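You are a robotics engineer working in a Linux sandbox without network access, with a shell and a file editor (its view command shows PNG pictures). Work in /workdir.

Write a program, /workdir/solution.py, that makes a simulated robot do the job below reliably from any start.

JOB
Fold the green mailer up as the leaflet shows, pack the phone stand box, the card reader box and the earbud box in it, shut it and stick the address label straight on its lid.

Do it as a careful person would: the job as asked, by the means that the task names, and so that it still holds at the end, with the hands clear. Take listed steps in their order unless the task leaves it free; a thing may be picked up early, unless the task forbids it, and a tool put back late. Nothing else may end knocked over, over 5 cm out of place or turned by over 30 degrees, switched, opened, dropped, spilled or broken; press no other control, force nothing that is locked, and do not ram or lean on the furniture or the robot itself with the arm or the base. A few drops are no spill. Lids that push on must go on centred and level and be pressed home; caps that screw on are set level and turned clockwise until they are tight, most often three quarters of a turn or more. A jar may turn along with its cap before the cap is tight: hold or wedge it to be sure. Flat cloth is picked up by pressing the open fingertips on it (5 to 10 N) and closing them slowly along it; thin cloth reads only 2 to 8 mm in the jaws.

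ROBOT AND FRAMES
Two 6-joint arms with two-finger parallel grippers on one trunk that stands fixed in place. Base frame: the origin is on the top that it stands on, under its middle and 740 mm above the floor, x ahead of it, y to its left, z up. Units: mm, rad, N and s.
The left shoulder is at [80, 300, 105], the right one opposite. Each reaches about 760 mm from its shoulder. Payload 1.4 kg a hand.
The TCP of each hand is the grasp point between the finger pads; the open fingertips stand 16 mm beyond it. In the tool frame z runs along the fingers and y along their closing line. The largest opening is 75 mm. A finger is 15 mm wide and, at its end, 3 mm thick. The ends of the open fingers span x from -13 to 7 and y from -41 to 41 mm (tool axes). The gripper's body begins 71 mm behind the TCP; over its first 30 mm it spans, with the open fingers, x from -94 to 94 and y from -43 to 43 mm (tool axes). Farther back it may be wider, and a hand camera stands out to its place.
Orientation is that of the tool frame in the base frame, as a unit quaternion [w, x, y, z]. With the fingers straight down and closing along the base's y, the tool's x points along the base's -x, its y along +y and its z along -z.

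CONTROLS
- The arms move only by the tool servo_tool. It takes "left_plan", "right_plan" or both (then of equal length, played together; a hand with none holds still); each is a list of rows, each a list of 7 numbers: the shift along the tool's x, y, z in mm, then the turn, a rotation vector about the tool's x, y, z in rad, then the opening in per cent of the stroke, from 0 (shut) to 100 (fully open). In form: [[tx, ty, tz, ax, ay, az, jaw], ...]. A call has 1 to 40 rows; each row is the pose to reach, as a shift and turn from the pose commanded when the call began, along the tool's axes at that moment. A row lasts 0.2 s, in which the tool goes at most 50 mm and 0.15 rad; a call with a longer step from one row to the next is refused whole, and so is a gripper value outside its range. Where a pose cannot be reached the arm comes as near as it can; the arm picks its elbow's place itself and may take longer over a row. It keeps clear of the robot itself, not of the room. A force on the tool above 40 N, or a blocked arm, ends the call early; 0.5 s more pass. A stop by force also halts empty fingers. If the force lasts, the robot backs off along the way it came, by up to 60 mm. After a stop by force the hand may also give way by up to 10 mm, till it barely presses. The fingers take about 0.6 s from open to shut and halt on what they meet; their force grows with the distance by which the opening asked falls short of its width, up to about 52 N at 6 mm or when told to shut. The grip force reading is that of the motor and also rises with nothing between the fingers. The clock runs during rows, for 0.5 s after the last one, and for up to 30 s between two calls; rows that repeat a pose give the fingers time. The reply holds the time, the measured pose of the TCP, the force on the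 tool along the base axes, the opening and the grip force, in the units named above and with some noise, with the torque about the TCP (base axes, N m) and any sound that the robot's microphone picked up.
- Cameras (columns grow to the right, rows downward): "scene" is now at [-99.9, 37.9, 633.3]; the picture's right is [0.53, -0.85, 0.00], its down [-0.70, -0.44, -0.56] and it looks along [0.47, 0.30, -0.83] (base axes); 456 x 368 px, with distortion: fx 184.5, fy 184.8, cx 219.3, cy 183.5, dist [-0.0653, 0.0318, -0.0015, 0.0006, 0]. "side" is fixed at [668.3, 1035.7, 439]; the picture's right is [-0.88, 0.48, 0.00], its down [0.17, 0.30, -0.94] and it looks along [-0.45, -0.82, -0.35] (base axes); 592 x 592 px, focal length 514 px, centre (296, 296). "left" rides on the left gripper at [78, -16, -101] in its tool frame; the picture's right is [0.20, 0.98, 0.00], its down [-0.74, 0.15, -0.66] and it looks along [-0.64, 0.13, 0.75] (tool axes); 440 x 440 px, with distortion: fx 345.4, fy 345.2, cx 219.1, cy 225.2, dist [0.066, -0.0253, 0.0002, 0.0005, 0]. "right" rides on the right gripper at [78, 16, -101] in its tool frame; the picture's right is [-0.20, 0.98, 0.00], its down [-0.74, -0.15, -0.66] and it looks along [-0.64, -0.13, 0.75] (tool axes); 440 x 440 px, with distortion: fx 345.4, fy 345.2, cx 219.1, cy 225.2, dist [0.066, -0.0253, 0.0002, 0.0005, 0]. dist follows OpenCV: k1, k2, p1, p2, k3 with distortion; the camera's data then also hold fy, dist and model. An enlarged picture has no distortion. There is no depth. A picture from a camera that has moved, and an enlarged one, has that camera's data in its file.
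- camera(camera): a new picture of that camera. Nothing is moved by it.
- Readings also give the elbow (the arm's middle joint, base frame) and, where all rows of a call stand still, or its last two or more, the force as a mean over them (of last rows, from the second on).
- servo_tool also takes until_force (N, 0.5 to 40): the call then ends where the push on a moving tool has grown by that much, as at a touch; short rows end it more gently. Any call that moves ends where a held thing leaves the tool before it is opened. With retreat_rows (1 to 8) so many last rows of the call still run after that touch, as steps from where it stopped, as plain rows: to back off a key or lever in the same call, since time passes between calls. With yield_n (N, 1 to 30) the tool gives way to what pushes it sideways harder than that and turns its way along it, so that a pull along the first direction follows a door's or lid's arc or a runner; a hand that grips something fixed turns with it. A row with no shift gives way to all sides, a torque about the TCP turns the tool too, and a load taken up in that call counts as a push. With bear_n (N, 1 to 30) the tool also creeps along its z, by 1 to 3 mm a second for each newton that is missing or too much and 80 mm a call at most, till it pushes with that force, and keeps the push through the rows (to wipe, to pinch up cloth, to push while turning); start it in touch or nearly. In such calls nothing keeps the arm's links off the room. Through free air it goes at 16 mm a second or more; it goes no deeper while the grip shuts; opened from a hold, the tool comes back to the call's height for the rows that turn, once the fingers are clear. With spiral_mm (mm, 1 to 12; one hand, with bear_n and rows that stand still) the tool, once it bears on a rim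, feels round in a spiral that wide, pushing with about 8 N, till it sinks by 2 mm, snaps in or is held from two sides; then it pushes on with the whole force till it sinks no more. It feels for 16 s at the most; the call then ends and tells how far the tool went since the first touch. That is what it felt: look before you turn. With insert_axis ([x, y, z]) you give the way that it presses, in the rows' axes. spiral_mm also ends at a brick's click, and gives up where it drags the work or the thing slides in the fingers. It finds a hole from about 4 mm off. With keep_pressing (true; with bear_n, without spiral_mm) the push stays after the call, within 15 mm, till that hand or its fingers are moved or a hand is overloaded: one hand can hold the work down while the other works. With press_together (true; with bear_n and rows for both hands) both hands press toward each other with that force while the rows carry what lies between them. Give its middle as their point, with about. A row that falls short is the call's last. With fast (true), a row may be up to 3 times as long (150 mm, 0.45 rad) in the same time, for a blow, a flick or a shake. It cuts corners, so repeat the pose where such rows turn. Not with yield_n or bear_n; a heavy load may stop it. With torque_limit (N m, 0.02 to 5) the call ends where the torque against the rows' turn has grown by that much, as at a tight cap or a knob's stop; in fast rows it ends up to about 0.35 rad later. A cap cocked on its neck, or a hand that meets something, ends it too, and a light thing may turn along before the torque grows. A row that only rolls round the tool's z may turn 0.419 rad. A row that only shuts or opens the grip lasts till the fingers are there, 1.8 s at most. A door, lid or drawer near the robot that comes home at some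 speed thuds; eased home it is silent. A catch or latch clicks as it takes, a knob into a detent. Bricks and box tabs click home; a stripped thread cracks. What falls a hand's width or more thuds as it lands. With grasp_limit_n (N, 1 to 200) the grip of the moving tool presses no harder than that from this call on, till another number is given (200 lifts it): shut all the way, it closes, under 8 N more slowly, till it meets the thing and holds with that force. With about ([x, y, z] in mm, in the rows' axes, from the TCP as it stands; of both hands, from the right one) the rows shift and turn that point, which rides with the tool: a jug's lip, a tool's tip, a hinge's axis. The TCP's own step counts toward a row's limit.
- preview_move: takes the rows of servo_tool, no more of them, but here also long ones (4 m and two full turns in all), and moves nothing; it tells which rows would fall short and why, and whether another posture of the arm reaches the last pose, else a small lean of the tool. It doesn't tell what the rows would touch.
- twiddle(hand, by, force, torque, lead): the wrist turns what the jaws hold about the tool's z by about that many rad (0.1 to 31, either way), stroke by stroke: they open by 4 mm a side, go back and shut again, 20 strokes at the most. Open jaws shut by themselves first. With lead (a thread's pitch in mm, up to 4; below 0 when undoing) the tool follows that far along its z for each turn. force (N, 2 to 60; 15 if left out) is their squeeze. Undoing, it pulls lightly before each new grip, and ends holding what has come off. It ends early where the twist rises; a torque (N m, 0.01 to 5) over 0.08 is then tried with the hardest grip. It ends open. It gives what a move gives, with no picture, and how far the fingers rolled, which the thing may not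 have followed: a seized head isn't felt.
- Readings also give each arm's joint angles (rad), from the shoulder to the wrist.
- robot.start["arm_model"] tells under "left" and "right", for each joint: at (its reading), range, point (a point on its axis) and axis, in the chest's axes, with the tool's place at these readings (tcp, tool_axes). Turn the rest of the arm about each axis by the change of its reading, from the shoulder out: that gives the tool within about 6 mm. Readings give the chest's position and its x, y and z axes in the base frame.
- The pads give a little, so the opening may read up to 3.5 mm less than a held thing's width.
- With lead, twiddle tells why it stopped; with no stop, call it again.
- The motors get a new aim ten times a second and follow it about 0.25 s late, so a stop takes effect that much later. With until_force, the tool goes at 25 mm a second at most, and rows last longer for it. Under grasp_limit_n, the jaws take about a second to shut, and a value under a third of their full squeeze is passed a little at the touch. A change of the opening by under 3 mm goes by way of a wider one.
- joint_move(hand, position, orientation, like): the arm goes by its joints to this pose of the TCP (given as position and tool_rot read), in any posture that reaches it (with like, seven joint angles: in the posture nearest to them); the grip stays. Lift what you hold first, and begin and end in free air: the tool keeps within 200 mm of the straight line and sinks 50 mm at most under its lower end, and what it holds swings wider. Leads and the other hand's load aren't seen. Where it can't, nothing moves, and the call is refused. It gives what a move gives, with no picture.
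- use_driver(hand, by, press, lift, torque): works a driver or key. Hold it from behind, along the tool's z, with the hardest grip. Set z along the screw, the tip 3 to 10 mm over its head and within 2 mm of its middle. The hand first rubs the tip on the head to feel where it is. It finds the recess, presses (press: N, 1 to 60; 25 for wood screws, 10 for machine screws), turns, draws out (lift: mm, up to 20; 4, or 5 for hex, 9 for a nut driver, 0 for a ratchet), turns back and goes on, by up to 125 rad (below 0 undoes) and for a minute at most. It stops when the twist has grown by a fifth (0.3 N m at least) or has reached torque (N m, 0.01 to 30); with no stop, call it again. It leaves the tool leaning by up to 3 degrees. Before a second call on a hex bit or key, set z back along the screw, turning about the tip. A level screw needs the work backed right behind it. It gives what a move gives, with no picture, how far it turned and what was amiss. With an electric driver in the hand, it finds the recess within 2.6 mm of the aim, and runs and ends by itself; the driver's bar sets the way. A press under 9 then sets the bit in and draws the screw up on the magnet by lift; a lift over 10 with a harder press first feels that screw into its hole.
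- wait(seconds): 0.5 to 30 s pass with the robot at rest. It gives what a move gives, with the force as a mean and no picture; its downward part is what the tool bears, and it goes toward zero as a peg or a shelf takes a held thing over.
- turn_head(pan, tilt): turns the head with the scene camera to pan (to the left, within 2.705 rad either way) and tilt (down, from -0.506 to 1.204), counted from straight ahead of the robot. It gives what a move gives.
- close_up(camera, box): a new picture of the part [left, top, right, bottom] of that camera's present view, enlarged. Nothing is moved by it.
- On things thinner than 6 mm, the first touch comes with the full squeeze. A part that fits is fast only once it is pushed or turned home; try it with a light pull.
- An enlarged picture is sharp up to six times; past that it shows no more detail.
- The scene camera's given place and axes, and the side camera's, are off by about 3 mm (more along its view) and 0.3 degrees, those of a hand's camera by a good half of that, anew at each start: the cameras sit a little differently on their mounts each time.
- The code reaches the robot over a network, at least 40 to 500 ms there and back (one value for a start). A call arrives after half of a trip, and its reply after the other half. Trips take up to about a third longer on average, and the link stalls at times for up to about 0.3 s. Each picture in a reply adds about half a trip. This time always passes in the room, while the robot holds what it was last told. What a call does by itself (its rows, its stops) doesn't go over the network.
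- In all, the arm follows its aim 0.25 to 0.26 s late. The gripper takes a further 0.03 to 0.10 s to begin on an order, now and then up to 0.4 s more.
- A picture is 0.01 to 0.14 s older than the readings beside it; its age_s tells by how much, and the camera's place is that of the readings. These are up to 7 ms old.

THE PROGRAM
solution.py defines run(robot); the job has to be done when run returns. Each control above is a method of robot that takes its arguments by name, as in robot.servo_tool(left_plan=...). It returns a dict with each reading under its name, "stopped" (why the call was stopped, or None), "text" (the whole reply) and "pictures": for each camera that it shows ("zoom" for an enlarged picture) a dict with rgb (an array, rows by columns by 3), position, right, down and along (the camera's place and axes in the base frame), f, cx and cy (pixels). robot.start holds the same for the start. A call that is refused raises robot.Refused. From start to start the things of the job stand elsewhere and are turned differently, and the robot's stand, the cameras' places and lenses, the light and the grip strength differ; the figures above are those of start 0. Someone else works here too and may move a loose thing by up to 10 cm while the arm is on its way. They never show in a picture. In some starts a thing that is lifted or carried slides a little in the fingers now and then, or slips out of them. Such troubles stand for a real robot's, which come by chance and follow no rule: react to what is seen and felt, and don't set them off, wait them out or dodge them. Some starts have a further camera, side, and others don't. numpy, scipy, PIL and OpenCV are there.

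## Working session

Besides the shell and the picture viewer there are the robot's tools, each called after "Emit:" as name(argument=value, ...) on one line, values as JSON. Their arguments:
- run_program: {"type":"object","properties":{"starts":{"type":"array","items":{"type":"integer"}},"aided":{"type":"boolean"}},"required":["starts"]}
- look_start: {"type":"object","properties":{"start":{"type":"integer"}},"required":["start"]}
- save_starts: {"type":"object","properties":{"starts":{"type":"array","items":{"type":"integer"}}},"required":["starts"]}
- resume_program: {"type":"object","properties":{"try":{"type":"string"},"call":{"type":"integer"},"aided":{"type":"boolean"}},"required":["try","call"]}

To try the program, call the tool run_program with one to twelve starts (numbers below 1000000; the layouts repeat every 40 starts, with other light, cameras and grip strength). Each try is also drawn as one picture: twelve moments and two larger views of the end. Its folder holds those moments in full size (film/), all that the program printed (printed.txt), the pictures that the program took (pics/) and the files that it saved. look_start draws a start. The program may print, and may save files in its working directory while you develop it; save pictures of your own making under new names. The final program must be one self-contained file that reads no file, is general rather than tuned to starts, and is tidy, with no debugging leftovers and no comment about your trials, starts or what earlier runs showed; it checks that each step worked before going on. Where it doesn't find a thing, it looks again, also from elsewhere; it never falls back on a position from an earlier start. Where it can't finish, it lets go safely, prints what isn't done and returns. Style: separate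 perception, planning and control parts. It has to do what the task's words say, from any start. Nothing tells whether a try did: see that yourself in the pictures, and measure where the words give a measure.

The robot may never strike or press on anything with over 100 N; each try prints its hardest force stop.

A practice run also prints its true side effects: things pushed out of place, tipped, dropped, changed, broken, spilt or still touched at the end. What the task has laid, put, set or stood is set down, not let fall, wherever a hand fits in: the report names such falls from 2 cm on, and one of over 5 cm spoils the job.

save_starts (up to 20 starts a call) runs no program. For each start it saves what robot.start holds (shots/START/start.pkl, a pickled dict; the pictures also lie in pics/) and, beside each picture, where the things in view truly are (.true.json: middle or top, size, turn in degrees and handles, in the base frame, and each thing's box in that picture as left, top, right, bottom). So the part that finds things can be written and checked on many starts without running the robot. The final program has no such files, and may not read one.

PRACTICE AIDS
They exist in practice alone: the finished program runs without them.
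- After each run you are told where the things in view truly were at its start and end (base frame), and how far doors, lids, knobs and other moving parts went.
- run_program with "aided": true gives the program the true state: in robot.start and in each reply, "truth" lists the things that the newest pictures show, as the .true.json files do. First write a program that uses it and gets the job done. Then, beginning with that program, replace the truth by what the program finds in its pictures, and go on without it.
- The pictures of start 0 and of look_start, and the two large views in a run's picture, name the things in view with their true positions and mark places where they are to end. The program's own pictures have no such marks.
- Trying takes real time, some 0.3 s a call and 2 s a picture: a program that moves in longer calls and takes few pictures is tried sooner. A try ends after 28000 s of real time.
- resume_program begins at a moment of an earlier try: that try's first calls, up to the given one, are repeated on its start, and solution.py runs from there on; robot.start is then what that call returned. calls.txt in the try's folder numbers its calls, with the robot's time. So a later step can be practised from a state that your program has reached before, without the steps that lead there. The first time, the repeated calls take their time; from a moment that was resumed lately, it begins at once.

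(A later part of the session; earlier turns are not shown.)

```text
truly, at the end (base frame, mm): green mailer middle [387.0, 25.0, 2.0], turned 151.0 degrees; phone stand box middle [452.0, -537.0, 9.0], turned 52.0 degrees; green mailer inside top [385.0, 21.0, 3.0], turned 151.0 degrees; card reader box middle [133.0, -519.0, 9.0], turned -14.0 degrees; earbud box middle [285.0, -597.0, 10.0], turned 28.0 degrees; address label middle [162.0, 13.0, 75.0], turned 60.0 degrees; green mailer tuck flap middle [335.0, -69.0, 210.0], turned to 0.1 degrees (shut 90.0, open 0.0); green mailer right lid wing middle [243.0, 4.0, 124.0], turned to 1.0 degrees (shut 90.0, open 0.0); green mailer lid middle [345.0, -52.0, 124.0], turned to 0.0 degrees (shut 90.0, open 0.0); green mailer right front ear middle [314.0, 108.0, 35.0], turned to 81.9 degrees (shut 90.0, open 0.0); green mailer right back ear middle [275.0, 39.0, 38.0], turned to 79.9 degrees (shut 90.0, open 0.0); green mailer front wall middle [418.0, 81.0, 34.0], turned to 84.7 degrees (shut 90.0, open 0.0); green mailer left lid wing middle [446.0, -109.0, 124.0], turned to 0.5 degrees (shut 90.0, open 0.0); green mailer back wall middle [354.0, -35.0, 33.0], turned to 77.6 degrees (shut 90.0, open 0.0); green mailer right outer wall middle [268.0, 91.0, 2.0], turned to 0.2 degrees (shut 90.0, open 0.0); green mailer right inner wall middle [208.0, 123.0, 15.0], turned to 25.4 degrees (shut 90.0, open 0.0)
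truly, parts that move: green mailer front wall turns from 90 (shut) to 0 (open) degrees: 0 at the start, 0 to 141.4 on the way, 84.7 at the end; green mailer right front ear turns from 90 (shut) to 0 (open) degrees: -0 at the start, -6.7 to 137.9 on the way, 81.9 at the end; green mailer left front ear turns from 90 (shut) to 0 (open) degrees: -0 at the start, -10.8 to 138.5 on the way, 81.4 at the end; green mailer right outer wall turns from 90 (shut) to 0 (open) degrees: 0 at the start, -3.3 to 9.6 on the way, 0.2 at the end; green mailer left outer wall turns from 90 (shut) to 0 (open) degrees: 0 at the start, -2.3 to 74 on the way, 33.4 at the end; green mailer back wall turns from 90 (shut) to 0 (open) degrees: -0 at the start, -2.4 to 145.2 on the way, 77.6 at the end; green mailer right wall top turns from 90 (shut) to 0 (open) degrees: 0 at the start, -0.9 to 2.3 on the way, -0.9 at the end; green mailer right inner wall turns from 90 (shut) to 0 (open) degrees: 0 at the start, -0.1 to 53.8 on the way, 25.4 at the end
Trouble('lock_side failed')

start 77: the program ran to its end; ended at 2382 s after 1245 calls; force stops 0; side effects: order label is still touched; picture: runs/087_start77/film.png
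truly, at the start (base frame, mm): green mailer middle [291.0, 368.0, 2.0], turned -172.0 degrees; phone stand box middle [598.0, 494.0, 9.0], turned 138.0 degrees; green mailer inside top [292.0, 364.0, 3.0], turned -172.0 degrees; card reader box middle [332.0, 592.0, 9.0], turned -121.0 degrees; earbud box middle [425.0, 631.0, 10.0], turned -31.0 degrees; address label middle [141.0, -1.0, 75.0], turned -108.0 degrees; green mailer right front ear middle [152.0, 442.0, 2.0], turned to -0.0 degrees (shut 90.0, open 0.0); green mailer front wall middle [278.0, 461.0, 2.0], turned to 0.0 degrees (shut 90.0, open 0.0); green mailer right outer wall middle [156.0, 349.0, 2.0], turned to 0.0 degrees (shut 90.0, open 0.0); green mailer right wall top middle [121.0, 344.0, 2.0], turned to 0.0 degrees (shut 90.0, open 0.0); green mailer right inner wall middle [86.0, 340.0, 2.0], turned to 0.0 degrees (shut 90.0, open 0.0); green mailer left front ear middle [405.0, 478.0, 2.0], turned to -0.0 degrees (shut 90.0, open 0.0); label feeder middle [176.0, -13.0, 38.0], turned -108.0 degrees; green mailer right back ear middle [178.0, 259.0, 2.0], turned to 0.0 degrees (shut 90.0, open 0.0); green mailer back wall middle [304.0, 275.0, 2.0], turned to -0.0 degrees (shut 90.0, open 0.0); green mailer left outer wall middle [426.0, 387.0, 2.0], turned to 0.0 degrees (shut 90.0, open 0.0)
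truly, at the end (base frame, mm): green mailer middle [405.0, 200.0, 2.0], turned 124.0 degrees; phone stand box middle [374.0, 178.0, 12.0], turned 124.0 degrees; green mailer inside top [402.0, 198.0, 3.0], turned 124.0 degrees; card reader box middle [371.0, 176.0, 29.0], turned 124.0 degrees; earbud box middle [376.0, 181.0, 47.0], turned -57.0 degrees; address label middle [463.0, -21.0, 278.0], turned -145.0 degrees; green mailer left lid wing middle [440.0, 114.0, 109.0], turned to 92.9 degrees (shut 90.0, open 0.0); green mailer tuck flap middle [418.0, 209.0, 169.0], turned to 69.7 degrees (shut 90.0, open 0.0); leaflet middle [582.0, 74.0, 133.0], turned -140.0 degrees; green mailer left wall top middle [460.0, 117.0, 67.0], turned to 88.0 degrees (shut 90.0, open 0.0); green mailer lid middle [371.0, 178.0, 120.0], turned to 32.6 degrees (shut 90.0, open 0.0); green mailer left back ear middle [430.0, 96.0, 35.0], turned to 89.5 degrees (shut 90.0, open 0.0); green mailer left outer wall middle [462.0, 114.0, 34.0], turned to 89.6 degrees (shut 90.0, open 0.0); green mailer left inner wall middle [458.0, 120.0, 35.0], turned to 91.3 degrees (shut 90.0, open 0.0); green mailer left front ear middle [488.0, 135.0, 32.0], turned to 89.6 degrees (shut 90.0, open 0.0); green mailer back wall middle [351.0, 164.0, 34.0], turned to 84.4 degrees (shut 90.0, open 0.0)
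truly, parts that move: green mailer right front ear turns from 90 (shut) to 0 (open) degrees: -0 at the start, -17.3 to 136 on the way, 89.6 at the end; green mailer front wall turns from 90 (shut) to 0 (open) degrees: 0 at the start, 0 to 143.9 on the way, 91.1 at the end; green mailer right outer wall turns from 90 (shut) to 0 (open) degrees: 0 at the start, -2 to 90.4 on the way, 89.7 at the end; green mailer right wall top turns from 90 (shut) to 0 (open) degrees: 0 at the start, -1.3 to 81.3 on the way, 76.3 at the end; green mailer right inner wall turns from 90 (shut) to 0 (open) degrees: 0 at the start, -0.7 to 138.1 on the way, 102.9 at the end; green mailer left front ear turns from 90 (shut) to 0 (open) degrees: -0 at the start, -11.3 to 136.1 on the way, 89.6 at the end; green mailer right back ear turns from 90 (shut) to 0 (open) degrees: 0 at the start, -13.3 to 134.4 on the way, 89.5 at the end; green mailer back wall turns from 90 (shut) to 0 (open) degrees: -0 at the start, -0.1 to 147.6 on the way, 84.4 at the end
Trouble('stick_label failed')
```

```bash
cd /workdir; cat dev/v.sh; ls runs | tail -14; sh dev/v.sh 087 43 48 | cut -c1-220 | tail -70
```

```text
#!/bin/sh
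# short view: v.sh run starts...
r=$1; shift; for s in "$@"; do python3 - <<P
import re
o='== $s '; last=''
for l in open('/workdir/runs/${r}_start$s/log.txt'):
    m=re.match(r'DONE (.*?) call (\d+) t=(\d+) cpu=(\d+) \[ *(-?\d+)\. +(-?\d+)\.\] (\S+)',l)
    if m: o+='%s@%s '%(m[1].replace('turn_ear_','').replace('ront ear','e').replace('ack ear','e').replace('_side_','').replace('turn_wing_','').replace('lift_','l').replace('stand_','s')[:9],m[2]); last='t=%s cpu=%s'%(m[3],m[4])
    elif re.match(r'[a-z_]+: ',l): o+='[%s] '%l.split(': ',1)[1].strip()[:55]
    elif re.match(r'MISS|  STOP|  IN |   REGAIN|\w+Error',l) and 'left the tool' not in l: o+='{%s} '%l.strip()[:110]
print(o,last)
P
done
086_start71
086_start78
087_start43
087_start47
087_start48
087_start50
087_start52
087_start54
087_start59
087_start62
087_start63
087_start70
087_start77
087_start78
== 43 survey@48 [the front panel did not stay folded] lfront@100 settle_in@143 linner-@161 [the inner+ panel is not seen] [the mailer is not found] [the mailer is not found] [the mailer is not found] [the mailer is not f
== 48 survey@48 lfront@78 settle_in@140 linner-@159 [the inner+ panel did not stay folded] [the inner+ panel is not seen] [the mailer is not found] [the mailer is not found] [the mailer is not found] [the mailer is not f
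```

```bash
cd /workdir; cat dev/p8_job.py
```

```text
# ----------------------------------------------------------------------------
# The job, step by step
# ----------------------------------------------------------------------------

SCAN = ((-350, 300), (200, 500), (450, 0), (200, -500), (-350, -300))  # points that the head turns to, to see all round
EAR_IN, SIDE_UP = 62, 32  # how many degrees an ear and an outer wall must keep for the roll


class Job(Hands):

    def __init__(self, robot):
        arms = Arms(robot)
        super().__init__(arms, Eyes(arms))
        self.loose = ["label", *ITEMS]

    def attempt(self, step, *args, tries=8):
        """Runs a step; after trouble it frees the hands, looks again and starts the step anew."""
        self.room.caution, self.room.barred = 0, []
        for self.failures in range(tries):
            try:
                if self.failures and "mailer" in self.eyes.belief:
                    self.look_round()
                return step(*args)
            except (Trouble, self.arms.robot.Refused, ValueError, IndexError) as trouble:
                print(f"{step.__name__}: {trouble}")
                self.come_free()
                self.room.caution = min(self.room.caution + 7, 10) if "would meet" in str(trouble) else self.room.caution / 2
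        raise Trouble(f"{step.__name__} failed")

    def look(self, hand=None, worked=()):
        """Looks at the mailer from a hand and from the head, and from elsewhere till the creases worked on have been seen."""
        eyes = self.eyes
        if hand:
            eyes.track(eyes.hand_view(hand), worked)
        eyes.track(eyes.head_view(apply(eyes.place, (-50, 0, 40)), 230), [name for name in worked if eyes.doubt(name) > 3.5])
        self.refresh()
        for name in list(worked) * 2:
            poses, part = panel_poses(self.room.place, self.angles), list(PANELS).index(name)
            aim = apply(poses[name], (*PANELS[name].outline.mean(0), 0))
            if eyes.doubt(name) > 3.5 and self.go_to_see(hand, aim, lambda eye: np.sum(CARD_SHAPE.edges(poses, eye)[0] == part)):
                eyes.track(eyes.hand_view(hand), [name])
                self.refresh()

    def go_to_see(self, hand, aim, shown_from):
        """Points a hand's camera at an aim, from a place nearby that shows at least ten of the points wanted."""
        arm = self.arms[hand]
        q = lookouts(self.room, self.angles, hand, arm.mount, [aim], (200, 330), self.rng, [self.balls(other(hand))])
        way = np.linalg.norm(q - arm.true_q, axis=1)
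        q, way = q[np.argsort(way)[:15]], np.sort(way)[:15]
        shown = np.array([shown_from((T @ arm.mount)[:3, 3]) for T in arm.kin.forward(q)])
        orders = [[(hand, q[i], arm.jaw)] for i in np.argsort(12 * way - np.minimum(shown, 25))[:3] if shown[i] >= 10]
        return self.try_travel(*orders)

    def bent(self, name):
        """How far a panel is folded; an inner wall is so by two creases."""
        return self.angles[name] + self.angles.get(name.replace("inner", "top"), 0) * ("inner" in name)

    def confirm(self, hand, least):
        """Looks whether some creases have kept at least so many degrees."""
        self.look(hand, list(least))
        for name, angle in least.items():
            if self.eyes.doubt(name) > 7.5 and self.failures < 3:
                raise Trouble(f"the {name} panel is not seen")
            if self.bent(name) < angle:
                raise Trouble(f"the {name} panel did not stay folded")

    def unblock(self, point, radius):
        """Takes the arms out of the head's sight of a ball."""
        for hand in HANDS:
            self.try_travel(self.legs_aside(hand, [np.c_[np.linspace(point, View(self.eyes.head).pose[:3, 3], 12), np.linspace(radius, 10, 12)]]))

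    def look_round(self):
        """Finds the mailer and the loose things anew."""
        point = apply(self.room.place, (-30, 0, 40))
        self.expect(slip=8)
        if not self.eyes.track(self.eyes.head_view(point, 300)) or self.failures:
            self.refresh()
            self.unblock(point, 190)
            view = self.eyes.head_view(point, 320)
            if not (self.eyes.track(view, [name for name in self.angles if self.eyes.doubt(name) > 9]) or self.eyes.seek_mailer(view)):
                self.expect(self.angles, 10)
                if not self.eyes.track(view, list(self.angles)):
                    raise Trouble("the mailer is not found")
        view = self.eyes.whole_view()
        self.eyes.ground.add(view)
        for name in self.loose:
            self.eyes.find_box(view, name)
        self.refresh()

    def scan(self, names):
        """Turns the head all round to map the table and to find some things. Gives those that it did not see."""
        for point in SCAN:
            view = self.eyes.turn_head(point)
            self.eyes.ground.add(view)
            names = [name for name in names if not self.eyes.find_box(view, name)]
        self.room.table, self.room.fixtures = self.eyes.ground.outline(), self.eyes.ground.fixtures()
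        if "label" not in self.eyes.belief:
            self.room.fixtures["unseen feeder"] = Box(flat_pose(450, 0, 0), (600, 2000, FEEDER[2]))
        self.refresh()
        return names

    def search(self, names):
        """Scans till some things are found, moving the arms in between, since they hide much of the table."""
        elbows = {hand: [] for hand in HANDS}
        for _ in range(4):
            names = self.scan(names)
            if not names:
                return
            for hand in HANDS:
                elbows[hand].append(self.balls(hand)[-5:-4] + [0, 0, 0, 30])
                self.make_way(hand, elbows[hand])
        raise Trouble(f"the {names[0]} was not found")

    def locate(self, name, hand=None):
        """Finds a thing that should be near where it was: from a hand, else from the head with the arms out of its sight."""
        eyes, point = self.eyes, np.r_[self.eyes.belief[name][:2], SHAPES[name].foot]
        if not (hand and eyes.find_box(eyes.hand_view(hand), name) or eyes.find_box(eyes.turn_head(point), name)):
            self.refresh()
            self.unblock(point, 70)
            if not eyes.find_box(eyes.whole_view(), name):
                self.search([name])
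        self.refresh()

    def survey(self):
        """Finds the things, and learns how each arm errs by looking at the blank from several postures."""
        eyes = self.eyes
        if not (eyes.find_blank(eyes.scene_view(eyes.head)) or any(eyes.find_blank(eyes.turn_head(point)) for point in SCAN)):
            raise Trouble("the mailer was not found")
        view = eyes.scene_view(eyes.head)
        missing = self.scan([name for name in self.loose if not eyes.find_box(view, name)])
        aims = apply(self.room.place, [(x, y, 0) for x in (-90, 0, 80) for y in (-130, 0, 130)])
        for hand in sorted(HANDS, key=lambda h: np.linalg.norm(self.arms[h].tip - aims[4])):
            arm, used = self.arms[hand], []
            self.make_way(other(hand), [np.array([[*aims[4][:2], z, 200] for z in (100, 300)])])
            for _ in range(8):
                q = lookouts(self.room, {}, hand, arm.mount, aims, (260, 380), self.rng, [self.balls(other(hand))])
                if len(q):
                    fresh = np.min([np.minimum(np.linalg.norm(q - each, axis=1), 1.3) for each in used], 0) if used else 0
                    self.travel(*[[(hand, each, FULL)] for each in q[np.argsort(0.3 * np.linalg.norm(q - arm.true_q, axis=1) - fresh)[:3]]])
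                    if eyes.fit(eyes.hand_view(hand), "mailer", rough=len(used) < 3):
                        used.append(arm.true_q)
                    self.refresh()
                if len(used) == 5:
                    break
        self.search(missing)

    def fetch(self, name, places):
        """Takes a box to a handy spot clear of the blank at some places; where it cannot be gripped, draws it along a little."""
        self.eyes.ground.add(self.eyes.whole_view())
        plan = plan_transfer(self.room, self.angles, name, parking(self.room, self.angles, self.eyes.ground, name, places))
        if plan:
            T = self.transfer(plan, name)
            self.eyes.belief.put(name, [*T[:2, 3], yaw_of(T)], [4, 4, 0.08])
        else:
            plan = plan_drag(self.room, self.angles, name, places)
            if plan:
                self.drag(plan, name)
        if plan:
            self.locate(name, plan.hand)
        return bool(plan)

    def clear(self, places, in_way):
        """Moves the boxes that are in the way clear of the blank at some places."""
        for _ in range(3 * len(ITEMS)):
            near = [name for name in ITEMS if name in self.room.things and in_way(name)]
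            near.sort(key=lambda name: not can_grip(self.room, self.angles, name))
            if not any(self.fetch(name, places) for name in near):
                break

    def clear_blank(self, places):
        self.clear(places, lambda name: distance_to_blank(self.room.things[name].corners[:, :2], places, self.angles).min() < BERTH)

    def planned(self, plan):
        if plan is None:
            raise Trouble("no way to do it was found")
        return plan

    def move_mailer(self, goal, tolerance=10):
        """Slides the mailer to a place, after moving the boxes that lie in its way. Tells whether there is a way."""
        def in_way(name):
            room = self.room.without(*(each for each in ITEMS if each != name))
            return any(room.card_clearance(place, self.angles) < min(self.room.without(*ITEMS).card_clearance(place, self.angles), 6) for place in path)

        for count in range(10):
            if apart(self.room.place, goal) < tolerance + count:
                return True
            path = mailer_path(self.room.without(*ITEMS), self.angles, goal)
            if path:
                self.clear([self.room.place, *path[::-2]], in_way)
            plan = path and plan_slide(self.room, self.angles, path)
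            if not plan:
                return False
            self.slide(plan)
            self.look(plan.hand)
        raise Trouble("the mailer did not follow")

    def arrange(self, liked, planner, *args, effort=250):
        """A plan for a move, or None. Where it cannot be done well as the mailer lies, that is first moved, to a liked place if possible."""
        def plan_in(room):
            return planner(room, self.angles, *args)

        plan = plan_in(self.room)
        if not plan or plan.cost > GOOD_PLAN or self.failures in (2, 4):
            found = berths(self.room.at(self.room.place), self.angles, liked, plan_in, self.rng, 30 if plan else effort)
            for place in itertools.islice((place for place in found if apart(self.room.place, place) > 12), 6):
                arrived = self.move_mailer(place)
                plan = plan_in(self.room)
                if plan and arrived:
                    break
        return plan

    def arranged(self, liked, planner, *args):
        return self.planned(self.arrange(liked, planner, *args))

    def free_front(self):
        """A plan to pinch up the front wall. If need be, the blank is drawn along and boxes are moved first."""
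        if not plan_pinch(self.room.without(*ITEMS), self.angles, "front"):
            self.drag_blank(self.planned(plan_drag_blank(self.room, self.angles)))
            self.look_round()
        if not plan_pinch(self.room, self.angles, "front"):
            self.clear_blank([self.room.place, *WORK_PLACES])
        return plan_pinch(self.room, self.angles, "front")

    def lift(self, name, wanted):
        """Pinches a flap up till it rests at an angle."""
        if self.bent(name) < wanted - 6 or self.eyes.doubt(name) > 5:
            plan = self.free_front() if name == "front" else self.arrange(FLAT_PLACES, plan_pinch, name)
            self.pinch(self.planned(plan), name, wanted)
            self.confirm(plan.hand, {name: wanted - 6})

    def settle_in(self):
        """Clears the place where the work is done best and takes the blank there, if the table has room for that."""
        bare = self.room.without(*ITEMS)
        goals = (place for place in FLAT_PLACES if bare.card_clearance(place, self.angles) > 5)
        path = next(filter(None, (mailer_path(bare, self.angles, goal) for goal in itertools.islice(goals, 3))), None)
        if path:
            self.clear_blank(path[::-2] + WORK_PLACES)
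            self.move_mailer(path[-1], 15)

    def stand_front(self):
        plan = self.arranged(FLAT_PLACES, plan_bend_front)
        self.bend_front(plan, 15)
        self.confirm(plan.hand, {"front": 76})

    def lift_back(self):
        if self.angles["back"] < 34:
            plan = self.arranged(FLAT_PLACES, plan_crease_back)
            self.crease_back(plan, 14)
            self.confirm(plan.hand, {"back": 25})

    def stand_back(self):
        """Folds the back wall as far over as the room allows. What it lacks, a hand makes up when the first side is locked."""
        self.lift_back()
        plan = self.arrange(BACK_PLACES, plan_fold_back, OVERFOLD, effort=40) or self.arrange(BACK_PLACES, plan_fold_back, 122, effort=60)
        rest = rest_after(self.planned(plan).stations[-1].angles["back"]) + 6
        self.fold(plan, 15, "back", rest)
        self.confirm(plan.hand, {"back": rest - 16 - 6 * self.failures})

    def turn_ear(self, name):
        plan = self.arranged(EAR_PLACES, plan_ear, name)
        self.fold(plan, 10, name, 80)
        self.confirm(plan.hand, {name: EAR_IN})

    def lean_back(self):
        """Pushes the lid back if it is so upright that a side wall would catch on its wing. Tells whether it did."""
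        plan = self.angles["back"] + self.angles["lid"] > 86 and plan_lean_lid(self.room, self.angles)
        if plan:
            self.lean_lid(self.planned(plan))
            self.look(plan.hand, ["lid"])
        return bool(plan)

    def ready_side(self, tag, liked, planner):
        """A plan for a side wall, after turning ears in that have sprung back and leaning the lid out of the way."""
        self.lean_back()
        for name in ("front ear" + tag, "back ear" + tag):
            if self.angles[name] < EAR_IN and self.angles["outer" + tag] < 60:
                self.turn_ear(name)
        plan = self.arranged(liked, planner, tag)
        return self.arranged(liked, planner, tag) if self.lean_back() else plan

    def raise_side(self, tag):
        if self.bent("outer" + tag) + self.bent("inner" + tag) < 12:
            self.lift("inner" + tag, 20)
        plan = self.ready_side(tag, EAR_PLACES + SIDE_PLACES[tag], plan_curl)
        self.fold(plan, 3, "outer" + tag, 50)
        self.expect({"inner" + tag: self.angles["inner" + tag]}, 10)
        self.confirm(plan.hand, {"outer" + tag: SIDE_UP, "inner" + tag: 0})

    def lock_side(self, tag):
        """Rolls an inner wall over till its tabs click, after making up for what has sprung back."""
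        if self.angles["outer" + tag] < SIDE_UP:
            self.raise_side(tag)
        plan = self.ready_side(tag, SIDE_PLACES[tag], plan_roll)
        locked = self.roll(plan, tag)
        self.look(plan.hand, [] if locked else ["outer" + tag, "inner" + tag])
        if not locked and self.bent("inner" + tag) < 174:
            raise Trouble("the tabs did not click")

    def turn_wing(self, name):
        plan = self.arranged(WING_PLACES[name[-1]], plan_wing, name)
        self.fold(plan, 18, name, 95)
        self.confirm(plan.hand, {name: 86 - self.failures})

    def shows(self, name, T, hand):
        """Whether a thing is seen in a pose of the mailer's frame: from a hand, from the head or from above."""
        def seen(view):
            return self.eyes.sees_top(view, name, self.room.place @ T)

        def shown_from(eye):
            return 3 * np.sum(~CARD_SHAPE.hides(panel_poses(self.room.place, self.angles), eye, corners, np.zeros(4, int)))

        corners = apply(self.room.place @ T, [(*xy, SHAPES[name].size[2] + 2) for xy in rectangle(*SHAPES[name].size[:2])])
        return (seen(self.eyes.hand_view(hand)) or seen(self.eyes.head_view(corners.mean(0), 120))
                or self.go_to_see(hand, corners.mean(0), shown_from) and seen(self.eyes.hand_view(hand)))

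    def pack(self, name):
        """Puts a box in the middle of the mailer, on what lies there."""
        on_pile, hand = PILE @ shift(self.room.filled * EZ), min(HANDS, key=lambda h: np.linalg.norm(self.arms[h].tip - self.room.place[:3, 3]))
        if not (self.failures and self.shows(name, on_pile, hand)):
            if self.failures:
                self.locate(name)
            for _ in range(5):
                plan = can_grip(self.room, self.angles, name) and self.arrange(PACK_PLACES, plan_pack, name, effort=40)
                if plan or not self.fetch(name, [self.room.place]):
                    break
            self.transfer(self.planned(plan or None), name)
            if not self.shows(name, on_pile, plan.hand):
                raise Trouble(f"the {name} is not seen in the mailer")
        self.loose.remove(name)
        self.eyes.belief.forget(name)
        self.room.filled += ITEMS[name].size[2]
        self.refresh()

    def crease_tuck(self):
        plan = self.arranged(LID_PLACES, plan_bend_tuck)
        self.bend_tuck(plan, 12)
        self.confirm(plan.hand, {"tuck": 35})

    def shut_lid(self):
        self.locate("label")
        plan = self.arranged(LID_PLACES + EAR_PLACES, plan_finish)
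        self.tuck_in(plan, 12)
        self.confirm(plan.hand, {"lid": 78})

    def stick_label(self):
        """Takes the label from the feeder to the lid and presses it on, which also presses the lid home."""
        on_lid = flat_pose(*LABEL_SPOT, np.pi / 2, face("lid", SHUT, (-190, 0))[0][2])
        if not (self.failures and self.shows("label", on_lid, HANDS[0])):
            self.locate("label")
            plan = self.planned(plan_label(self.room, self.angles))
            if not self.take_label(plan):
                raise Trouble("the label did not come off")
            self.look()
            self.lay_label(plan)
            if not self.shows("label", on_lid, other(plan.hand)):
                raise Trouble("the label is not seen on the lid")
        plan = self.planned(plan_dab(self.room, self.angles))
        self.dab(plan)
        self.confirm(plan.hand, {"lid": 84})

    def stand_clear(self):
        self.unblock(apply(self.room.place, 40 * EZ), 190)

    def stages(self):
        """What has to be done, each with its steps."""
        ears = [(self.turn_ear, f"{wall} ear{tag}") for tag in "-+" for wall in ("front", "back")]
        sides = [(step, tag) for tag in "-+" for step in (self.raise_side, self.lock_side)]
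        return {
            "finding the things": [(self.survey,)],
            "folding the mailer up": [(self.lift, "front", 45), (self.settle_in,), (self.lift, "inner-", 20), (self.lift, "inner+", 20),
                                      (self.stand_front,), (self.lift_back,), (self.stand_back,), *ears, *sides,
                                      (self.turn_wing, "wing+"), (self.turn_wing, "wing-")],
            "packing the boxes": [(self.pack, name) for name in ITEMS],
            "shutting the lid": [(self.crease_tuck,), (self.shut_lid,)],
            "sticking the label on": [(self.stick_label,)],
            "taking the hands clear": [(self.stand_clear,)]}


def run(robot):
    job = Job(robot)
    stages = job.stages()
    try:
        for stage, steps in list(stages.items()):
            for step in steps:
                job.attempt(*step)
            del stages[stage]
    except Trouble:
        print("Not done:", ", ".join(stages))
    else:
        print("The mailer is folded, packed, shut and labelled.")
```

```bash
cd /workdir; grep -n "DONE lift_front" -A42 runs/087_start48/log.txt | cut -c1-200; ls runs/087_start48 | tr '\n' ' '; ls runs/087_start48/film
```

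```text
16:DONE lift_front call 78 t=168 cpu=6 [254. 319.] 7 front=69
17-   phone stand box believed [ 323. -398.   -0.] true (array([ 327., -399.,    9.]), -1.0, 0)
18-   card reader box believed [ 75. 726.  -0.] true (array([ 77., 722.,   9.]), 0.0, 0)
19-   earbud box believed [ 197. -453.  133.] true (array([ 200., -450.,   10.]), -137.0, 0)
20-   see4 right True 107/137 err [ 0 -2] -0.2 t0 0.1s
21-  astride [ 75 -77  29] e [-1 -2  1] f0 l0.0 w47.1 g0 [-1  0  2] M[0 2] y0 t0 
22-  grip [ 63 -76  26] e [ 2 -1 -2] f0 l0.0 w2.2 g44 [7 7 0] M[2 1] y0 t0 front=90
23-  slide [  90 -462   28] e [  28 -387    0] f0 l0.0 w2.2 g44 [5 1 0] M[  74 -363] y-31 t3 front=87
24-   see5 right True 77/104 err [ 5 -6] 1.9 t0 0.1s
25-   see6 scene True 330/360 err [ 3 -4] 0.5 t0 0.1s
26-DONE settle_in call 140 t=290 cpu=9 [368. -35.] -24 front=72
27-PLAN right 0.9 b0 d66 -> b-58 d39 
28-   see7 right True 26/35 err [ 2 -5] 0.4 t0 0.1s
29-   see8 scene True 294/326 err [ 2 -5] 0.4 t0 0.1s
30-  near [   6 -208   17] e [0 0 0] f0 l0.0 w74.8 g0 [ 1  0 -1] M[-4  3] y-0 t0 
31-  feel -0.9
32-  down [  -1 -211    2] e [-6 -4 -3] f0 l4.5 w63.3 g6 [-3 -5 23] M[-3  2] y-0 t0 inner-=4
33-  down [   1 -207    2] e [-4  0 -4] f0 l0.2 w63.5 g6 [-3 -1 24] M[-3  2] y-0 t0 
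34-  down [  -1 -213    2] e [-7 -6 -4] f0 l2.2 w58.2 g9 [-1 -5 22] M[-3  2] y-0 t0 inner-=2
35-  down [   1 -199   30] e [-4  8 25] f0 l47.9 w58.1 g11 [ 0  0 20] M[-3  2] y-0 t0 inner-=47
36-   see9 right True 54/54 err [ 3 -2] 0.5 t0 0.1s
37-   see10 scene True 292/323 err [ 2 -4] 0.5 t0 0.1s
38-DONE lift_inner- call 159 t=330 cpu=10 [367. -37.] -25 front=71 inner-=18
39-PLAN left 0.7 b0 d66 -> b61 d32 
40-   see11 left True 34/38 err [ 2 -4] 0.5 t0 0.1s
41-   see12 scene True 272/301 err [ 2 -4] 0.4 t0 0.2s
42-  near [  6 207  17] e [ 1 -1  0] f0 l0.0 w74.7 g0 [2 1 1] M[-3  3] y-0 t0 
43-  feel -3.2
44-  down [ -8 215  -8] e [-13   8 -14] f0 l5.9 w0.0 g22 [7 1 4] M[10 11] y6 t27 outer-=-7
45-   see13 left False 272/301 err [-9  0] -3.6 t0 2.6s
46-   see14 scene True 295/328 err [ 2 -5] -0.1 t0 0.2s
47-lift: the inner+ panel did not stay folded
48-  at call 174
49-   see15 scene True 307/336 err [ 2 -5] -0.1 t0 0.5s
50-   see16 scene True 361/392 err [ 3 -3] -0.3 t0 1.0s
51-PLAN left 0.7 b0 d66 -> b61 d32 
52-   see17 left True 35/38 err [ 3 -2] -0.3 t0 0.1s
53-   see18 scene True 295/319 err [ 4 -2] -0.3 t0 0.2s
54-  near [  6 207  17] e [0 0 1] f0 l0.0 w74.8 g0 [-6  0 -1] M[-4  0] y0 t0 
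55-  feel -3.5
56-  SOUND heard: thud, thud
57-  down [-21 214 -14] e [-27   6 -19] f0 l4.7 w0.0 g18 [-1  0 -2] M[-270   36] y-24 t0 
58-   see19 left False 295/319 err [ 239 -132] 23.7 t0 3.0s
bad_174.pkl bad_207.pkl bad_212.pkl bad_214.pkl bad_216.pkl bad_218.pkl bad_220.pkl calls.txt ck_lift_front_168.4.pkl ck_lift_inner-_330.2.pkl ck_settle_in_290.4.pkl ck_survey_88.5.pkl film film.png log.txt pics printed.txt s01_failed.png s02_headfailed.png solution.py v001.pkl v002.pkl v003.pkl v004.pkl v005.pkl v006.pkl v007.pkl v008.pkl v009.pkl v010.pkl v011.pkl v012.pkl v013.pkl v014.pkl v015.pkl v016.pkl v017.pkl v018.pkl v019.pkl v020.pkl v021.pkl v022.pkl v023.pkl v024.pkl v025.pkl v026.pkl v027.pkl v028.pkl v029.pkl v030.pkl v031.pkl v032.pkl v033.pkl v034.pkl v035.pkl v036.pkl v037.pkl 00_0s.png
01_15s.png
02_41s.png
03_80s.png
04_112s.png
05_157s.png
06_179s.png
07_242s.png
08_339s.png
09_382s.png
10_420s.png
11_513s.png
```

```bash
cd /workdir; sh dev/v.sh 087 50 59 62 63 70 | cut -c1-330; sh dev/v.sh 087 47 52 54 77 78
```

```text
== 50 survey@48 [the front panel did not stay folded] lfront@105 {REGAIN right [15.07  0.07]} {REGAIN right [17.21  0.07]} settle_in@226 linner-@244 [the inner+ panel did not stay folded] [the inner+ panel is not seen] [the mailer is not found] [the mailer is not found] [the mailer is not found] [the mailer is not found] [the ma
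== 59 survey@48 lfront@75 [the card reader box is not where it was] settle_in@154 linner-@173 [the inner+ panel did not stay folded] [the inner+ panel is not seen] [the mailer is not found] [the mailer is not found] [the mailer is not found] [the mailer is not found] [the mailer is not found]  t=310 cpu=10
== 62 survey@48 lfront@76 [the earbud box is not where it was] settle_in@161 linner-@177 [the inner+ panel is not seen] [the mailer is not found] [the mailer is not found] [the mailer is not found] [the mailer is not found] [the mailer is not found] [the mailer is not found]  t=308 cpu=10
== 63 survey@48 lfront@72 settle_in@123 [the inner- panel did not stay folded] linner-@165 [the inner+ panel is not seen] [the mailer is not found] [the mailer is not found] [the mailer is not found] [the mailer is not found] [the mailer is not found] [the mailer is not found]  t=298 cpu=14
== 70 survey@47 lfront@74 settle_in@118 linner-@137 [the inner+ panel is not seen] [the mailer is not found] [the mailer is not found] [the mailer is not found] [the mailer is not found] [the mailer is not found] [the mailer is not found]  t=262 cpu=9
== 47 survey@47 [the front panel did not stay folded] lfront@96 [left hand out of reach, approached as far as the arm ca] [left hand out of reach, approached as far as the arm ca] settle_in@207 [the inner- panel did not stay folded] linner-@249 linner+@268 sfront@283 lback@301 [right hand out of reach, approached as far as the arm c] [right hand out of reach, approached as far as the arm c] sback@370 fe-@395 be-@421 {MISS {'tuck': '-18>0'}} fe+@457 be+@479 raise-@510 [the tabs did not click] [the tabs did not click] {MISS {'front ear-': '66>86'}} [the tabs did not click] {MISS {'front ear-': '65>85', 'inner-': '97>75'}} [the tabs did not click] {MISS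 {'front ear-': '67>86', 'inner-': '97>74'}} [the tabs did not click] [the tabs did not click] {MISS {'back ear-': '65>82', 'inner-': '91>71'}} [the tabs did not click]  t=956 cpu=55
== 52 survey@49 [the front panel did not stay folded] lfront@99 [the earbud box slipped from the hand] settle_in@200 linner-@219 linner+@238 sfront@253 lback@283 {MISS {'back ear+': '1>-13'}} sback@315 {MISS {'back ear+': '1>-13', 'back ear-': '-30>-13'}} fe-@337 [the back ear- panel is not seen] {MISS {'tuck': '-28>0'}} be-@389 {MISS {'tuck': '-28>0'}} [the front ear+ panel did not stay folded] {MISS {'tuck': '-27>0'}} fe+@452 be+@474 raise-@504 lock-@555 raise+@604 lock+@651 wing+@674 wing-@701 {IN phone [ 8 -3 12] y1 t0;} pack_phon@737 {IN phone [ 7 -2 12] y1 t0; card  [ 8 -1 29] y0 t0;} pack_card@769 {IN phone [ 7 -2 12] y1 t0; card  [ 8 -1 29] y0 t0; earbu [ 9 -1 47] y1 t0;} pack_earb@789 crease_tu@807 {IN phone [ 8 -2 12] y0 t0; card  [10 -1 29] y0 t0; earbu [10 -2 47] y1 t0;} {IN phone [ 8 -2 12] y0 t0; card  [10 -1 29] y0 t0; earbu [10 -2 47] y1 t0;} shut_lid@864 [left hand out of reach, approached as far as the arm ca] [the mailer has moved] {IN phone [ 8 -2 12] y0 t0; card  [10 -1 29] y0 t0; earbu [10 -1 47] y1 t0; addre [ 2 20 66] y1 t2;} stick_lab@940 {IN phone [ 8 -2 12] y0 t0; card  [10 -1 29] y0 t0; earbu [10 -1 47] y1 t0; addre [ 2 20 66] y1 t2;} sclear@944  t=1978 cpu=112
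== 54 survey@47 lfront@75 settle_in@150 linner-@169 linner+@188 sfront@203 lback@221 [the back panel is not seen] sback@292 {MISS {'back ear-': '0>-14'}} fe-@313 [the back ear- panel is not seen] {MISS {'front ear-': '132>81'}} be-@365 {MISS {'front ear-': '132>81'}} {MISS {'front ear-': '132>81'}} fe+@401 {MISS {'front ear-': '132>81'}} {STOP stopped in row 24 (left hand): the force on the tool passed its limit} [stopped in row 24 (left hand): the force on the tool pa] {STOP stopped in row 21 (left hand): the force on the tool passed its limit} [stopped in row 21 (left hand): the force on the tool pa] {MISS {'front ear-': '132>81'}} {MISS {'front ear-': '132>81'}} be+@470 {MISS {'front ear-': '132>81'}} raise-@495 {MISS {'front ear-': '132>84'}} [right hand out of reach, approached as far as the arm c] {MISS {'front ear-': '132>90'}} lock-@562 {MISS {'front ear-': '132>90'}} raise+@617 {MISS {'front ear-': '132>90'}} {MISS {'front ear-': '132>90'}} lock+@677 {MISS {'front ear-': '132>90'}} wing+@700 wing-@725 {IN phone [ 8 -4 12] y0 t0;} pack_phon@746 {IN phone [ 8 -4 12] y0 t0; card  [ 7  1 29] y0 t0;} pack_card@767 {IN phone [ 8 -4 12] y0 t0; card  [ 6  1 29] y0 t0; earbu [ 6  2 47] y1 t0;} pack_earb@786 crease_tu@806 {MISS {'front ear-': '132>90'}} {MISS {'lid': '90>53', 'tuck': '90>63'}} {IN phone [ 9 -3 12] y0 t0; card  [ 7  3 29] y0 t0; earbu [ 7  4 47] y1 t0;} {IN phone [ 9 -3 12] y0 t0; card  [ 7  3 29] y0 t0; earbu [ 7  4 47] y1 t0;} shut_lid@864 {MISS {'lid': '91>53', 'tuck': '-18>63', 'front ear-': '132>90'}} {MISS {'lid': '91>55', 'tuck': '-18>55'}} {IN phone [12 -2 12] y0 t0; card  [10  3 29] y0 t0; earbu [ 9  4 47] y1 t0; addre [  4  20 112] y1 t34;} stick_lab@917 {IN phone [12 -2 12] y0 t0; card  [10  3 29] y0 t0; earbu [ 9  4 47] y1 t0; addre [  4  20 112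] y1 t34;} sclear@921  t=1792 cpu=107
== 77 survey@49 lfront@75 settle_in@76 linner-@95 linner+@131 sfront@145 lback@174 sback@216 fe-@237 {MISS {'back': '85>69'}} [the back ear- panel is not seen] [the back ear- panel is not seen] be-@339 fe+@392 be+@426 raise-@461 lock-@622 [the outer+ panel did not stay folded] [the outer+ panel did not stay folded] [the outer+ panel did not stay folded] [the outer+ panel did not stay folded] {MISS {'back ear-': '73>90'}} {MISS {'back ear-': '73>90'}} [the outer+ panel did not stay folded] {MISS {'back ear-': '73>90'}} raise+@876 {MISS {'back ear-': '73>90'}} lock+@931 {MISS {'back ear-': '73>90'}} wing+@979 {MISS {'back ear-': '74>90'}} wing-@1014 {IN phone [ 8 -1 12] y0 t0;} pack_phon@1066 {IN phone [ 8 -1 12] y0 t0; card  [ 9  1 29] y0 t0;} pack_card@1086 {IN phone [ 8 -1 12] y0 t0; card  [ 9  1 29] y0 t0; earbu [ 8  1 47] y0 t0;} pack_earb@1105 crease_tu@1137 {MISS {'lid': '90>9', 'tuck': '90>74', 'back ear-': '74>90'}} {IN phone [ 7 -2 12] y-1 t0; card  [ 7 -3 29] y0 t0; earbu [ 7 -3 47] y-1 t0;} {IN phone [ 7 -2 12] y-1 t0; card  [ 7 -3 29] y0 t0; earbu [ 7 -2 47] y-1 t0;} shut_lid@1195 {MISS {'lid': '90>27', 'back ear-': '74>90'}} {REGAIN left [42.03  0.23]} [row 1 steps farther than a row can; nothing moved] {REGAIN left [52.65  0.22]} [row 1 steps farther than a row can; nothing moved] [the mailer is not found] [the mailer is not found] [the mailer is not found] [the mailer is not found] [the mailer is not found] {IN phone [-38  -1  12] y0 t0; card  [-42  -1  29] y0 t0; earbu [-35   0  47] y-1 t0;}  t=2213 cpu=180
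== 78 survey@47 lfront@74 settle_in@75 linner-@106 [the inner+ panel did not stay folded] linner+@191 {MISS {'front ear-': '-18>-1'}} sfront@205 {MISS {'front ear-': '-18>-1'}} lback@236 sback@276 fe-@312 be-@336 fe+@356 be+@378 raise-@406 {STOP stopped in row 5 (left hand): the force on the tool passed its limit a} [stopped in row 5 (left hand): the force on the tool pas] {REGAIN left [16.95  0.1 ]} [the mailer is not found] [the mailer is not found] [the mailer is not found] [the mailer is not found] [the mailer is not found] [the mailer is not found]  t=849 cpu=43
```

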